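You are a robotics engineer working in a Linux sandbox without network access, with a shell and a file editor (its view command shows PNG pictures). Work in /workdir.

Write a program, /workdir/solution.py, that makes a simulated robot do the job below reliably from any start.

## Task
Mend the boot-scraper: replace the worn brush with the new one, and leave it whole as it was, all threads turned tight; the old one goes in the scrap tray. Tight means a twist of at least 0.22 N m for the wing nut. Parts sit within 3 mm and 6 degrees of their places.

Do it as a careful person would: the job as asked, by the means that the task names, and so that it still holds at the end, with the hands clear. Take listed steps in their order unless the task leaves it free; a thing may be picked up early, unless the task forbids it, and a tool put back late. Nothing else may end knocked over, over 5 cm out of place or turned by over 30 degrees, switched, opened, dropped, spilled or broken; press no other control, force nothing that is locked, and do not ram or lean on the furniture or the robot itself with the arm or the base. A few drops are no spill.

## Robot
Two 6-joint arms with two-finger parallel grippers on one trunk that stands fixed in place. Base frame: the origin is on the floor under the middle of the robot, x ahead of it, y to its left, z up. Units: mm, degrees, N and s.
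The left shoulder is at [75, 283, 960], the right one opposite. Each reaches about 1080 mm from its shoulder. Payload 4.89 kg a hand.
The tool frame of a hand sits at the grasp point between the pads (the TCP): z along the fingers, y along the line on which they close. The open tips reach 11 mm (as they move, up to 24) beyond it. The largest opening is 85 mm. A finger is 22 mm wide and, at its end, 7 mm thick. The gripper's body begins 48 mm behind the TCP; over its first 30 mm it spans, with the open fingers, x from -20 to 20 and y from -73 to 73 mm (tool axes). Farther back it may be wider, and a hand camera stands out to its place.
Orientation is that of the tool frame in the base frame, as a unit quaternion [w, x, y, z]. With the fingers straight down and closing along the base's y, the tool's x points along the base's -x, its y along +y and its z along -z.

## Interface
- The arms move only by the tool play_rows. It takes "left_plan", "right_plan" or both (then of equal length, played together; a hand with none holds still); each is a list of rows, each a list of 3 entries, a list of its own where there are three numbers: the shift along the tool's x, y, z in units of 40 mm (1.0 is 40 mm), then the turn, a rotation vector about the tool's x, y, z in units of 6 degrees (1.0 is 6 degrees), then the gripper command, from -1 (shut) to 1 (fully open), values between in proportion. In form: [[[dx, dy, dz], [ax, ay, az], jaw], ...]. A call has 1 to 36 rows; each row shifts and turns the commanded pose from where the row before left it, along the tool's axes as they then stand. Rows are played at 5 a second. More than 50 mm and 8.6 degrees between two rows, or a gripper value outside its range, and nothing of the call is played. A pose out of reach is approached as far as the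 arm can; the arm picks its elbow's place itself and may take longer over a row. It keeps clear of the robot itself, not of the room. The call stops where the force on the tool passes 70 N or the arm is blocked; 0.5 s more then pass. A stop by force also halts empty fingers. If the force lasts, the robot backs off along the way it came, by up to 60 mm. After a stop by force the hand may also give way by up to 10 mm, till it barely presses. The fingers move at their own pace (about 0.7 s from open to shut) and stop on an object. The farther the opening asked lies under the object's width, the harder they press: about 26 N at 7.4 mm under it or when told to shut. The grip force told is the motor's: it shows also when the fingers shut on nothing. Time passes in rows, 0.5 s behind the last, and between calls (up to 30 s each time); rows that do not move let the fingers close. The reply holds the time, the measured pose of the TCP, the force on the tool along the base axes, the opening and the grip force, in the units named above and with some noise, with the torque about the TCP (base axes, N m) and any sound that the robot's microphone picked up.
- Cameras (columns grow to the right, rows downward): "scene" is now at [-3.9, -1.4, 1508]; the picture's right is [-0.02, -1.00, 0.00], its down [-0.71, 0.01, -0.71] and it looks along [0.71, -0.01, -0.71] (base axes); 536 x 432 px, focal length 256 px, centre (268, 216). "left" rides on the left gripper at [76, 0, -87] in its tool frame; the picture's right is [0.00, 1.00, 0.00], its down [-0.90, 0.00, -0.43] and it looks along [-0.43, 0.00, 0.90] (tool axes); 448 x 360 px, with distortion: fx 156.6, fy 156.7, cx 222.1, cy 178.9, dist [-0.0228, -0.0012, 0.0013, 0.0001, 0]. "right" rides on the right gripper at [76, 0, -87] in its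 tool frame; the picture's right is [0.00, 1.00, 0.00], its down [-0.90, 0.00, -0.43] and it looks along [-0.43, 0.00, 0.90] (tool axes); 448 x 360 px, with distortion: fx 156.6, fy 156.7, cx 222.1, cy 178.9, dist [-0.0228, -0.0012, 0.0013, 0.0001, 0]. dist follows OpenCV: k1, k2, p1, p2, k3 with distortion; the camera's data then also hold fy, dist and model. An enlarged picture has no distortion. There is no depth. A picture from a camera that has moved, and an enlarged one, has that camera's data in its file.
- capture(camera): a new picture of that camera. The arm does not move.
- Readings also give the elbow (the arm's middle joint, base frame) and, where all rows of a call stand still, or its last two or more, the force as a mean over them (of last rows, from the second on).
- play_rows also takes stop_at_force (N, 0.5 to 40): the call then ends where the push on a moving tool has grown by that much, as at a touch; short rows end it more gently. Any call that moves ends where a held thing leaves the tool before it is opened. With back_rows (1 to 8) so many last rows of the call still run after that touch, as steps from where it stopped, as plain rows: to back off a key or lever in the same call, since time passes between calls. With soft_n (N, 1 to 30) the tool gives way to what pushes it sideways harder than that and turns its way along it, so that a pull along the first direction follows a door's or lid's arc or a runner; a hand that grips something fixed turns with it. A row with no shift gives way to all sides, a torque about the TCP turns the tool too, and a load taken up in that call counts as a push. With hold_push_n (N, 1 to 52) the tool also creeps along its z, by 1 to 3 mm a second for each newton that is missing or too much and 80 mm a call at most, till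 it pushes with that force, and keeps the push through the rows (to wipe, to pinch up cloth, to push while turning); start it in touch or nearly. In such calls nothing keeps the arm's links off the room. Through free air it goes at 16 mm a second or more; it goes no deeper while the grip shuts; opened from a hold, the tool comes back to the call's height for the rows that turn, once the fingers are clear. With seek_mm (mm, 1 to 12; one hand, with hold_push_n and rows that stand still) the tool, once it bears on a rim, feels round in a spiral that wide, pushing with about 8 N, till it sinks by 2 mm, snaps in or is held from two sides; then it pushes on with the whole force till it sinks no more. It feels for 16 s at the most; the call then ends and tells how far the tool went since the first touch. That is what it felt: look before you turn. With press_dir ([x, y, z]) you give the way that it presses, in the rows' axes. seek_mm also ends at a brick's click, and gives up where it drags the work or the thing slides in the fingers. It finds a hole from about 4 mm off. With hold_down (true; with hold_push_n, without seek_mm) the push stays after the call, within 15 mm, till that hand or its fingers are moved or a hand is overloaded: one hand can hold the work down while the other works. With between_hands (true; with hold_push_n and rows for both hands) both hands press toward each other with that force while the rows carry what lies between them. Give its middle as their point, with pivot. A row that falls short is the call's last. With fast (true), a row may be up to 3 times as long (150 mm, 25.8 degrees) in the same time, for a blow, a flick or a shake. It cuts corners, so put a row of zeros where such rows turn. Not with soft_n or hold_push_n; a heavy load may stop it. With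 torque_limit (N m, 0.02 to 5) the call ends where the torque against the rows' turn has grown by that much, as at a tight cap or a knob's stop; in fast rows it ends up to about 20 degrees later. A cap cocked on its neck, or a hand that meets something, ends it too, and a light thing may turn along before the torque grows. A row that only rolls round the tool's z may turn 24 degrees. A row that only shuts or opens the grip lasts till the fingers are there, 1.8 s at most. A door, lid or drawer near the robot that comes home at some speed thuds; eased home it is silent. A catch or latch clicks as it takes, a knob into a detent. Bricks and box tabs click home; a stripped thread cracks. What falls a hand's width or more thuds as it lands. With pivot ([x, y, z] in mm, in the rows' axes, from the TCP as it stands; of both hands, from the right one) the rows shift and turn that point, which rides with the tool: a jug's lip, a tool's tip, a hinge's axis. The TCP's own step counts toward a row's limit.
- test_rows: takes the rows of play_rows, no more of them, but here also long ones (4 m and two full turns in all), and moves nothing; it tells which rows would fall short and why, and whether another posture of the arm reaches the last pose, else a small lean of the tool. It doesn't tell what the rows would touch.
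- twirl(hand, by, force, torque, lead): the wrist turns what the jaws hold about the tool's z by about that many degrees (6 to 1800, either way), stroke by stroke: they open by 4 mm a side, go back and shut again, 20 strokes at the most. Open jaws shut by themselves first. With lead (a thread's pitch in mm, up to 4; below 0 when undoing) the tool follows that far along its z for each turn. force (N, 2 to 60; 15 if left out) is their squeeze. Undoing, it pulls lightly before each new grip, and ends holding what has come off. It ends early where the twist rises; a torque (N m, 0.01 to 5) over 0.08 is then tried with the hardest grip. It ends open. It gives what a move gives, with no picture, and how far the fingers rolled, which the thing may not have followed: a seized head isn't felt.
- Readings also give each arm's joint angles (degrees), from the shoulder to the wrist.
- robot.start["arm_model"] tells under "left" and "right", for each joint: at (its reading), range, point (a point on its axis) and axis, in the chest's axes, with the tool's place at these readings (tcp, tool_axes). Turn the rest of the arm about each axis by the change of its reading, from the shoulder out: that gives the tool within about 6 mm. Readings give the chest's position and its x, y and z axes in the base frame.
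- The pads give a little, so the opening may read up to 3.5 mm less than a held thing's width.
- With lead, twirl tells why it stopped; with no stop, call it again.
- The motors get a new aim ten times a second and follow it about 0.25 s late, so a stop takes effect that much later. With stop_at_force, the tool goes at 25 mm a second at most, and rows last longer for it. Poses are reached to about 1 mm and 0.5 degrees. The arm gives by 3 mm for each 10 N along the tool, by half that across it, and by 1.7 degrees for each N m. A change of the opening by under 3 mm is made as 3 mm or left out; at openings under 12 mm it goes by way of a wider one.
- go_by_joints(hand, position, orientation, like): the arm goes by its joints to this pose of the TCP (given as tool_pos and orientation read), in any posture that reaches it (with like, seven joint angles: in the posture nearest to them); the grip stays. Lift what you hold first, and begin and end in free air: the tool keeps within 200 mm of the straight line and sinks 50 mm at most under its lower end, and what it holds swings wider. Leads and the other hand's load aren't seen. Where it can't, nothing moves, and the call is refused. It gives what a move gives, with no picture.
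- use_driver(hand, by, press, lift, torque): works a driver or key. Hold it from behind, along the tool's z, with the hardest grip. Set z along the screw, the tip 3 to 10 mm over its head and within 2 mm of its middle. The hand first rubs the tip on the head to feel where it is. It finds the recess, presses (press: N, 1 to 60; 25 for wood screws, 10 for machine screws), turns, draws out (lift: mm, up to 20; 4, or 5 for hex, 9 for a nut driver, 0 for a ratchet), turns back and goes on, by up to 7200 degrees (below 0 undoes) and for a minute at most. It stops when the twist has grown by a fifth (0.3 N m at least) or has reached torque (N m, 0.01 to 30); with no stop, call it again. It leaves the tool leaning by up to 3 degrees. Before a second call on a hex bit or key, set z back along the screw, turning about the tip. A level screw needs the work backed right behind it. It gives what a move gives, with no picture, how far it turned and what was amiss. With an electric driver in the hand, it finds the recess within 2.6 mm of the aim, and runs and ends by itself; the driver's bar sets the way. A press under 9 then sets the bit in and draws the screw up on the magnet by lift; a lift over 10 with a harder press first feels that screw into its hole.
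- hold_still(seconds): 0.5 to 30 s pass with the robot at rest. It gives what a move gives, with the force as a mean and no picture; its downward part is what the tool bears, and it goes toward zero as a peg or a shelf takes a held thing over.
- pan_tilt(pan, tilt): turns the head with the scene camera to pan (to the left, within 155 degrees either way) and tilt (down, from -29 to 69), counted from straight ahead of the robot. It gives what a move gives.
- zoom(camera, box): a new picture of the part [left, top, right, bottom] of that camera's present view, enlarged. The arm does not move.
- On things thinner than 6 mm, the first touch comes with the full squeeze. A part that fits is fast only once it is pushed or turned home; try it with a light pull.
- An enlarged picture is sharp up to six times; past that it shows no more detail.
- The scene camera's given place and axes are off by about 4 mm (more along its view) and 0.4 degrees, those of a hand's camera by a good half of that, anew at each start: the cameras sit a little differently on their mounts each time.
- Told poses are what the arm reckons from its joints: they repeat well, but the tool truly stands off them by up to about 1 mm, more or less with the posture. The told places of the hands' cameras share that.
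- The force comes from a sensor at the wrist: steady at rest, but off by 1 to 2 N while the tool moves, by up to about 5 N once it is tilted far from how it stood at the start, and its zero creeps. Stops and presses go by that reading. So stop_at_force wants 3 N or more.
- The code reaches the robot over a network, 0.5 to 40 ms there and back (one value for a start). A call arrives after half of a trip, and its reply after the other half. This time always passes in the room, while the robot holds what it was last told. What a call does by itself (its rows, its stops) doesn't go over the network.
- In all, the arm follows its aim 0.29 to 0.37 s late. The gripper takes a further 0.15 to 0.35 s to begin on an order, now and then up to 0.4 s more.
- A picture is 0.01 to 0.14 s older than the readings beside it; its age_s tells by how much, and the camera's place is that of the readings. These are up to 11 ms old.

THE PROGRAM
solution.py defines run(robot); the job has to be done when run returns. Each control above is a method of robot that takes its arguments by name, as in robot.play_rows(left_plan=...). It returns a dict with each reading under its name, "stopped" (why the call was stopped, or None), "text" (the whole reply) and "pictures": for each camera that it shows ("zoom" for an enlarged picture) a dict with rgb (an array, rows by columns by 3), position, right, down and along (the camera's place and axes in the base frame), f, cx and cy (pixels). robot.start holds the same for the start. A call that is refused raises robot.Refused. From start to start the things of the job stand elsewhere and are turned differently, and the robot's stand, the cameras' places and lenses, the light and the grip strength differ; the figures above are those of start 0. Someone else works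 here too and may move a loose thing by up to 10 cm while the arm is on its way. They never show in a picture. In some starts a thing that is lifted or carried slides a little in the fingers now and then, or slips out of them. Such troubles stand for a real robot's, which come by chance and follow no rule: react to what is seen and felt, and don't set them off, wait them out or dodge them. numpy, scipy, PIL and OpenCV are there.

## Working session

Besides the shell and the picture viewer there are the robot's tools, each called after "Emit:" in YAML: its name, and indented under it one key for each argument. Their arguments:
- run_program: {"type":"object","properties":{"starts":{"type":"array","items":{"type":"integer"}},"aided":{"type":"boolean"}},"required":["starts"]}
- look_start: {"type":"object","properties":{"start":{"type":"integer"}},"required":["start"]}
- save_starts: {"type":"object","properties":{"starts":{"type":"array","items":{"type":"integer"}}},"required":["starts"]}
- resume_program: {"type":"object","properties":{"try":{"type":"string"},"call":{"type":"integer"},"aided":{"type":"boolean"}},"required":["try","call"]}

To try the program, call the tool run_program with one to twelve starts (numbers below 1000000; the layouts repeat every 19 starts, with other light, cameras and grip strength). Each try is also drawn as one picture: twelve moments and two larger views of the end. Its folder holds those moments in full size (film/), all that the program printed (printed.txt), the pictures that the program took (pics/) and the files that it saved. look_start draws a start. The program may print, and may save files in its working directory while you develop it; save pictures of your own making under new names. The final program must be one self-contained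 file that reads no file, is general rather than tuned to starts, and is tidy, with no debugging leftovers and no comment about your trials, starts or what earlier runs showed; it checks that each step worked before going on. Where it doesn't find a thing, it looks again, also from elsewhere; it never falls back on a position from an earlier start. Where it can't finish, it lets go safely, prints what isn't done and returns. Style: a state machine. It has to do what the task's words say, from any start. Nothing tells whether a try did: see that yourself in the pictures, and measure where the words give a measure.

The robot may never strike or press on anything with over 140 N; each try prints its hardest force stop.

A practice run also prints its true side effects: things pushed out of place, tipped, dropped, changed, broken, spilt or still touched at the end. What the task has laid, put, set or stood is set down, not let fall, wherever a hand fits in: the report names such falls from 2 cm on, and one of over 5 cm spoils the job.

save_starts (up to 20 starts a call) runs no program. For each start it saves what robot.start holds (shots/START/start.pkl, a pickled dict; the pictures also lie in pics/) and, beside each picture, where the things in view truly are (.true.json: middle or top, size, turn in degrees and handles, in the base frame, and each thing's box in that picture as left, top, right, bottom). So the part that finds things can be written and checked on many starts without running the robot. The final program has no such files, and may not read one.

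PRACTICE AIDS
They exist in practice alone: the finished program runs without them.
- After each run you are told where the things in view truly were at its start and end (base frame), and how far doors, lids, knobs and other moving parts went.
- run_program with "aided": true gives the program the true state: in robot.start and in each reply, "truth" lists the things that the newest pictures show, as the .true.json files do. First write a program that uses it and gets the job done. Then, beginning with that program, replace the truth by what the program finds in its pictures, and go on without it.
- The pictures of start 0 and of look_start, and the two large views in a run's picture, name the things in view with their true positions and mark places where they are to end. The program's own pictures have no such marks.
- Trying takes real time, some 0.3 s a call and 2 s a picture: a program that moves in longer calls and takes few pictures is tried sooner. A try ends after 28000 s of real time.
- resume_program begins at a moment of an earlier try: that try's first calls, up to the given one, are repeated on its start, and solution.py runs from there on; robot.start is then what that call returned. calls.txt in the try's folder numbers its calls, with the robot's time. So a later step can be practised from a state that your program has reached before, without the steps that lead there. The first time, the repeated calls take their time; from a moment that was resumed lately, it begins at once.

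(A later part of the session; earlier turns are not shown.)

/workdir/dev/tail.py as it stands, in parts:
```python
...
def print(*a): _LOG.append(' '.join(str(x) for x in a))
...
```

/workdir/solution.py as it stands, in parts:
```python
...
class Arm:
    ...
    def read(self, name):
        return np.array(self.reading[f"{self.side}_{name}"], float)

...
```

Emit:
run_program:
  starts: [123,124,125,126,127,128,129,130,131,132]

```text
start 123: the program ran to its end; ended at 1170 s after 649 calls; force stops 0; side effects: none; picture: runs/035_start123/film.png
truly, at the start (base frame, mm): new brush middle [806.0, -295.0, 761.0], turned -7.0 degrees; side brush middle [735.0, 93.0, 805.0], turned -90.0 degrees; side brush middle [735.0, -93.0, 805.0], turned 90.0 degrees; wing nut middle [735.0, 105.0, 851.0], turned -90.0 degrees; wing nut middle [735.0, -105.0, 851.0], turned -90.0 degrees; worn brush middle [735.0, 0.0, 773.0], turned -90.0 degrees; boots scrap top [755.0, 300.0, 744.0], turned 0.0 degrees
truly, at the end (base frame, mm): new brush middle [735.0, -1.0, 773.0], turned -90.0 degrees; side brush middle [735.0, 94.0, 805.0], turned -90.0 degrees; side brush middle [735.0, -94.0, 805.0], turned 90.0 degrees; wing nut middle [734.0, 105.0, 851.0], turned 110.0 degrees; wing nut middle [734.0, -105.0, 851.0], turned -73.0 degrees; worn brush middle [757.0, 303.0, 765.0], turned -180.0 degrees; boots scrap top [755.0, 300.0, 744.0], turned 0.0 degrees; scrap tray middle [755.0, 300.0, 755.0], turned 0.0 degrees
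pick_up: the worn brush left the fingers
pick_up: the fingers met something beside the new brush
The left wing nut is tight: 0.45 N m.
The right wing nut is tight: 0.47 N m.
Done: the new brush is in, both wing nuts are tight and the worn brush is in the scrap tray.

start 124: the program ran to its end; ended at 1042 s after 562 calls; force stops 0; side effects: none; picture: runs/035_start124/film.png
truly, at the start (base frame, mm): new brush middle [744.0, -397.0, 761.0], turned -29.0 degrees; side brush middle [785.0, 43.0, 805.0], turned -90.0 degrees; side brush middle [785.0, -143.0, 805.0], turned 90.0 degrees; wing nut middle [785.0, 55.0, 851.0], turned -90.0 degrees; wing nut middle [785.0, -155.0, 851.0], turned -90.0 degrees; worn brush middle [785.0, -50.0, 773.0], turned -90.0 degrees; boots scrap top [805.0, 250.0, 744.0], turned 0.0 degrees; scrap tray middle [805.0, 250.0, 755.0], turned 0.0 degrees; boot-scraper base middle [772.0, -50.0, 793.0], turned -90.0 degrees
truly, at the end (base frame, mm): new brush middle [785.0, -51.0, 773.0], turned -89.0 degrees; side brush middle [785.0, 44.0, 805.0], turned -89.0 degrees; side brush middle [786.0, -144.0, 805.0], turned 91.0 degrees; wing nut middle [784.0, 55.0, 851.0], turned 111.0 degrees; wing nut middle [786.0, -155.0, 851.0], turned 11.0 degrees; worn brush middle [807.0, 252.0, 765.0], turned 180.0 degrees; boots scrap top [805.0, 250.0, 744.0], turned 0.0 degrees
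The left wing nut is tight: 0.45 N m.
The right wing nut is tight: 0.45 N m.
Done: the new brush is in, both wing nuts are tight and the worn brush is in the scrap tray.

start 125: the program ran to its end; ended at 1197 s after 626 calls; force stops 0; side effects: none; picture: runs/035_start125/film.png
truly, at the start (base frame, mm): new brush middle [882.0, -254.0, 761.0], turned -150.0 degrees; side brush middle [835.0, 193.0, 805.0], turned -90.0 degrees; side brush middle [835.0, 7.0, 805.0], turned 90.0 degrees; wing nut middle [835.0, 205.0, 851.0], turned -90.0 degrees; wing nut middle [835.0, -5.0, 851.0], turned -90.0 degrees; worn brush middle [835.0, 100.0, 773.0], turned -90.0 degrees; boots scrap top [855.0, 400.0, 744.0], turned 0.0 degrees
truly, at the end (base frame, mm): new brush middle [837.0, 101.0, 773.0], turned 90.0 degrees; side brush middle [838.0, 194.0, 805.0], turned -90.0 degrees; side brush middle [836.0, 8.0, 805.0], turned 90.0 degrees; wing nut middle [837.0, 206.0, 851.0], turned 108.0 degrees; wing nut middle [837.0, -4.0, 851.0], turned 107.0 degrees; worn brush middle [856.0, 400.0, 765.0], turned 179.0 degrees; boots scrap top [855.0, 400.0, 744.0], turned 0.0 degrees
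pick_up: the fingers met something beside the new brush
The left wing nut is tight: 0.55 N m.
The right wing nut is tight: 0.51 N m.
Done: the new brush is in, both wing nuts are tight and the worn brush is in the scrap tray.

start 126: the program ran to its end; ended at 1067 s after 571 calls; force stops 0; side effects: none; picture: runs/035_start126/film.png
truly, at the start (base frame, mm): new brush middle [641.0, -440.0, 761.0], turned -147.0 degrees; side brush middle [685.0, 43.0, 805.0], turned -90.0 degrees; side brush middle [685.0, -143.0, 805.0], turned 90.0 degrees; wing nut middle [685.0, 55.0, 851.0], turned -90.0 degrees; wing nut middle [685.0, -155.0, 851.0], turned -90.0 degrees; worn brush middle [685.0, -50.0, 773.0], turned -90.0 degrees; boots scrap top [705.0, 250.0, 744.0], turned 0.0 degrees; scrap tray middle [705.0, 250.0, 755.0], turned 0.0 degrees; boot-scraper base middle [672.0, -50.0, 793.0], turned -90.0 degrees
truly, at the end (base frame, mm): new brush middle [683.0, -49.0, 773.0], turned 90.0 degrees; side brush middle [683.0, 45.0, 805.0], turned -90.0 degrees; side brush middle [684.0, -142.0, 805.0], turned 90.0 degrees; wing nut middle [683.0, 56.0, 851.0], turned 113.0 degrees; wing nut middle [684.0, -154.0, 851.0], turned 102.0 degrees; worn brush middle [706.0, 251.0, 765.0], turned 180.0 degrees; boots scrap top [705.0, 250.0, 744.0], turned 0.0 degrees; scrap tray middle [705.0, 250.0, 755.0], turned 0.0 degrees
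The left wing nut is tight: 0.44 N m.
The right wing nut is tight: 0.46 N m.
Done: the new brush is in, both wing nuts are tight and the worn brush is in the scrap tray.

start 127: the program ran to its end; ended at 1071 s after 567 calls; force stops 0; side effects: none; picture: runs/035_start127/film.png
truly, at the start (base frame, mm): new brush middle [730.0, -194.0, 761.0], turned -92.0 degrees; side brush middle [735.0, 193.0, 805.0], turned -90.0 degrees; side brush middle [735.0, 7.0, 805.0], turned 90.0 degrees; wing nut middle [735.0, 205.0, 851.0], turned -90.0 degrees; wing nut middle [735.0, -5.0, 851.0], turned -90.0 degrees; worn brush middle [735.0, 100.0, 773.0], turned -90.0 degrees; boots scrap top [755.0, 400.0, 744.0], turned 0.0 degrees; scrap tray middle [755.0, 400.0, 755.0], turned 0.0 degrees; boot-scraper base middle [722.0, 100.0, 793.0], turned -90.0 degrees
truly, at the end (base frame, mm): new brush middle [737.0, 101.0, 773.0], turned -90.0 degrees; side brush middle [737.0, 196.0, 805.0], turned -90.0 degrees; side brush middle [736.0, 9.0, 805.0], turned 90.0 degrees; wing nut middle [736.0, 207.0, 851.0], turned 71.0 degrees; wing nut middle [737.0, -3.0, 851.0], turned 109.0 degrees; worn brush middle [757.0, 401.0, 765.0], turned -179.0 degrees; boots scrap top [755.0, 400.0, 744.0], turned 0.0 degrees; scrap tray middle [755.0, 400.0, 755.0], turned 0.0 degrees
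lay_down: the left wing nut left the fingers
The left wing nut is tight: 0.45 N m.
The right wing nut is tight: 0.48 N m.
Done: the new brush is in, both wing nuts are tight and the worn brush is in the scrap tray.

start 128: the program ran to its end; ended at 1139 s after 617 calls; force stops 0; side effects: none; picture: runs/035_start128/film.png
truly, at the start (base frame, mm): new brush middle [740.0, -270.0, 761.0], turned 116.0 degrees; side brush middle [685.0, 193.0, 805.0], turned -90.0 degrees; side brush middle [685.0, 7.0, 805.0], turned 90.0 degrees; wing nut middle [685.0, 205.0, 851.0], turned -90.0 degrees; wing nut middle [685.0, -5.0, 851.0], turned -90.0 degrees; worn brush middle [685.0, 100.0, 773.0], turned -90.0 degrees; boots scrap top [705.0, 400.0, 744.0], turned 0.0 degrees; scrap tray middle [705.0, 400.0, 755.0], turned 0.0 degrees
truly, at the end (base frame, mm): new brush middle [686.0, 100.0, 773.0], turned 90.0 degrees; side brush middle [686.0, 194.0, 805.0], turned -90.0 degrees; side brush middle [686.0, 7.0, 805.0], turned 90.0 degrees; wing nut middle [686.0, 205.0, 851.0], turned 108.0 degrees; wing nut middle [685.0, -5.0, 851.0], turned 110.0 degrees; worn brush middle [707.0, 403.0, 765.0], turned -180.0 degrees; boots scrap top [705.0, 400.0, 744.0], turned 0.0 degrees; scrap tray middle [705.0, 400.0, 755.0], turned 0.0 degrees
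pick_up: the left side brush left the fingers
The left wing nut is tight: 0.50 N m.
pick_up: the right wing nut is not where it was left
The right wing nut is tight: 0.48 N m.
Done: the new brush is in, both wing nuts are tight and the worn brush is in the scrap tray.

start 129: the program ran to its end; ended at 1087 s after 575 calls; force stops 0; side effects: none; picture: runs/035_start129/film.png
truly, at the start (base frame, mm): new brush middle [821.0, -299.0, 761.0], turned 84.0 degrees; side brush middle [785.0, 93.0, 805.0], turned -90.0 degrees; side brush middle [785.0, -93.0, 805.0], turned 90.0 degrees; wing nut middle [785.0, 105.0, 851.0], turned -90.0 degrees; wing nut middle [785.0, -105.0, 851.0], turned -90.0 degrees; worn brush middle [785.0, 0.0, 773.0], turned -90.0 degrees; boots scrap top [805.0, 300.0, 744.0], turned 0.0 degrees; scrap tray middle [805.0, 300.0, 755.0], turned 0.0 degrees
truly, at the end (base frame, mm): new brush middle [787.0, 1.0, 773.0], turned 89.0 degrees; side brush middle [789.0, 95.0, 805.0], turned -90.0 degrees; side brush middle [786.0, -92.0, 805.0], turned 89.0 degrees; wing nut middle [788.0, 106.0, 851.0], turned 108.0 degrees; wing nut middle [785.0, -103.0, 851.0], turned 109.0 degrees; worn brush middle [807.0, 301.0, 765.0], turned 179.0 degrees; boots scrap top [805.0, 300.0, 744.0], turned 0.0 degrees
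lay_down: the left side brush cannot be made out between the fingers
recover: the left side brush left the fingers
The left wing nut is tight: 0.41 N m.
The right wing nut is tight: 0.49 N m.
Done: the new brush is in, both wing nuts are tight and the worn brush is in the scrap tray.

start 130: the program ran to its end; ended at 1072 s after 562 calls; force stops 0; side effects: none; picture: runs/035_start130/film.png
truly, at the start (base frame, mm): new brush middle [772.0, -332.0, 761.0], turned 178.0 degrees; side brush middle [785.0, -7.0, 805.0], turned -90.0 degrees; side brush middle [785.0, -193.0, 805.0], turned 90.0 degrees; wing nut middle [785.0, 5.0, 851.0], turned -90.0 degrees; wing nut middle [785.0, -205.0, 851.0], turned -90.0 degrees; worn brush middle [785.0, -100.0, 773.0], turned -90.0 degrees; boots scrap top [805.0, 200.0, 744.0], turned 0.0 degrees; boot-scraper base middle [772.0, -100.0, 793.0], turned -90.0 degrees
truly, at the end (base frame, mm): new brush middle [788.0, -100.0, 773.0], turned 89.0 degrees; side brush middle [788.0, -6.0, 805.0], turned -91.0 degrees; side brush middle [786.0, -192.0, 805.0], turned 89.0 degrees; wing nut middle [788.0, 6.0, 851.0], turned -68.0 degrees; wing nut middle [786.0, -204.0, 851.0], turned 109.0 degrees; worn brush middle [807.0, 198.0, 765.0], turned -179.0 degrees; boots scrap top [805.0, 200.0, 744.0], turned 0.0 degrees
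The left wing nut is tight: 0.41 N m.
The right wing nut is tight: 0.44 N m.
Done: the new brush is in, both wing nuts are tight and the worn brush is in the scrap tray.

start 131: the program ran to its end; ended at 1074 s after 567 calls; force stops 0; side effects: none; picture: runs/035_start131/film.png
truly, at the start (base frame, mm): new brush middle [865.0, -232.0, 761.0], turned -159.0 degrees; side brush middle [785.0, 93.0, 805.0], turned -90.0 degrees; side brush middle [785.0, -93.0, 805.0], turned 90.0 degrees; wing nut middle [785.0, 105.0, 851.0], turned -90.0 degrees; wing nut middle [785.0, -105.0, 851.0], turned -90.0 degrees; worn brush middle [785.0, 0.0, 773.0], turned -90.0 degrees; boots scrap top [805.0, 300.0, 744.0], turned 0.0 degrees; scrap tray middle [805.0, 300.0, 755.0], turned 0.0 degrees
truly, at the end (base frame, mm): new brush middle [784.0, 0.0, 773.0], turned 90.0 degrees; side brush middle [784.0, 93.0, 805.0], turned -91.0 degrees; side brush middle [784.0, -93.0, 805.0], turned 90.0 degrees; wing nut middle [784.0, 105.0, 851.0], turned 110.0 degrees; wing nut middle [783.0, -105.0, 851.0], turned -69.0 degrees; worn brush middle [807.0, 301.0, 765.0], turned -179.0 degrees; boots scrap top [805.0, 300.0, 744.0], turned 0.0 degrees
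The left wing nut is tight: 0.45 N m.
The right wing nut is tight: 0.43 N m.
Done: the new brush is in, both wing nuts are tight and the worn brush is in the scrap tray.

start 132: the program ran to its end; ended at 1037 s after 557 calls; force stops 0; side effects: none; picture: runs/035_start132/film.png
truly, at the start (base frame, mm): new brush middle [811.0, -298.0, 761.0], turned -100.0 degrees; side brush middle [835.0, 93.0, 805.0], turned -90.0 degrees; side brush middle [835.0, -93.0, 805.0], turned 90.0 degrees; wing nut middle [835.0, 105.0, 851.0], turned -90.0 degrees; wing nut middle [835.0, -105.0, 851.0], turned -90.0 degrees; worn brush middle [835.0, 0.0, 773.0], turned -90.0 degrees; boots scrap top [855.0, 300.0, 744.0], turned 0.0 degrees
truly, at the end (base frame, mm): new brush middle [833.0, 2.0, 773.0], turned -89.0 degrees; side brush middle [833.0, 95.0, 805.0], turned -89.0 degrees; side brush middle [835.0, -91.0, 805.0], turned 90.0 degrees; wing nut middle [832.0, 107.0, 851.0], turned 117.0 degrees; wing nut middle [834.0, -103.0, 851.0], turned 110.0 degrees; worn brush middle [857.0, 303.0, 765.0], turned 180.0 degrees; boots scrap top [855.0, 300.0, 744.0], turned 0.0 degrees
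The left wing nut is tight: 0.40 N m.
The right wing nut is tight: 0.42 N m.
Done: the new brush is in, both wing nuts are tight and the worn brush is in the scrap tray.
```

```bash
cd /workdir && md5sum solution.py runs/035_start132/solution.py && grep -c . solution.py && for r in runs/034_* runs/035_*; do echo "$(basename $r): $(grep -E '^[a-z_]+: ' $r/printed.txt | tr '\n' ';')"; done | grep ';'; cat runs/03[45]_*/printed.txt | grep -o "tight: [0-9.]*" | sort | sed -n '1p;$p'; cat runs/03[45]_*/printed.txt | grep -c "^Done"
```

```text
7b481ceac3b7e895f14b9bf43bc01752  solution.py
7b481ceac3b7e895f14b9bf43bc01752  runs/035_start132/solution.py
1790
034_start115: pick_up: the left wing nut is not where it was left;
034_start116: pick_up: the fingers did not get the new brush;
034_start117: pick_up: the worn brush left the fingers;take_anyhow: the new brush is not where it was left;put_on: something is in the way of the new brush;recover: the new brush cannot be made out between the fingers;set_right: something is in the way of the new brush;
034_start119: lay_down: the right wing nut left the fingers;
034_start121: pick_up: the fingers met something beside the new brush;
035_start123: pick_up: the worn brush left the fingers;pick_up: the fingers met something beside the new brush;
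035_start125: pick_up: the fingers met something beside the new brush;
035_start127: lay_down: the left wing nut left the fingers;
035_start128: pick_up: the left side brush left the fingers;pick_up: the right wing nut is not where it was left;
035_start129: lay_down: the left side brush cannot be made out between the fingers;recover: the left side brush left the fingers;
tight: 0.39
tight: 0.56
19
```

View /workdir/runs/034_start117/film.png

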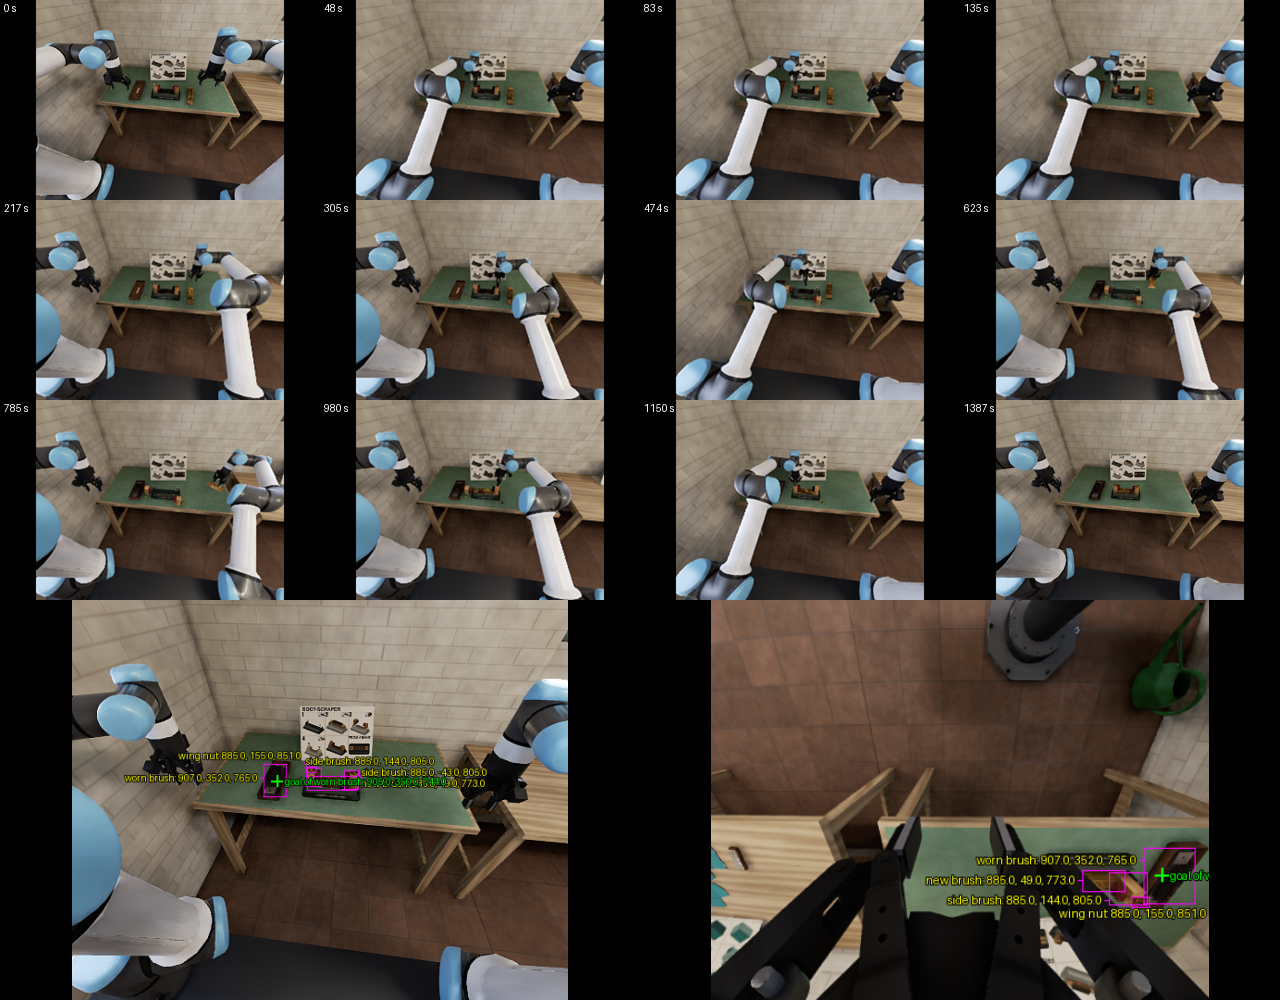

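```bash
cd /workdir && md5sum solution.py dev/final_034.py && python3 -c "import ast;ast.parse(open('solution.py').read());print('parses')" && wc -l solution.py && grep -nE "open\(|truth|pickle|imwrite|\.save\(" solution.py | head
```

```text
7b481ceac3b7e895f14b9bf43bc01752  solution.py
7b481ceac3b7e895f14b9bf43bc01752  dev/final_034.py
parses
2137 solution.py
```

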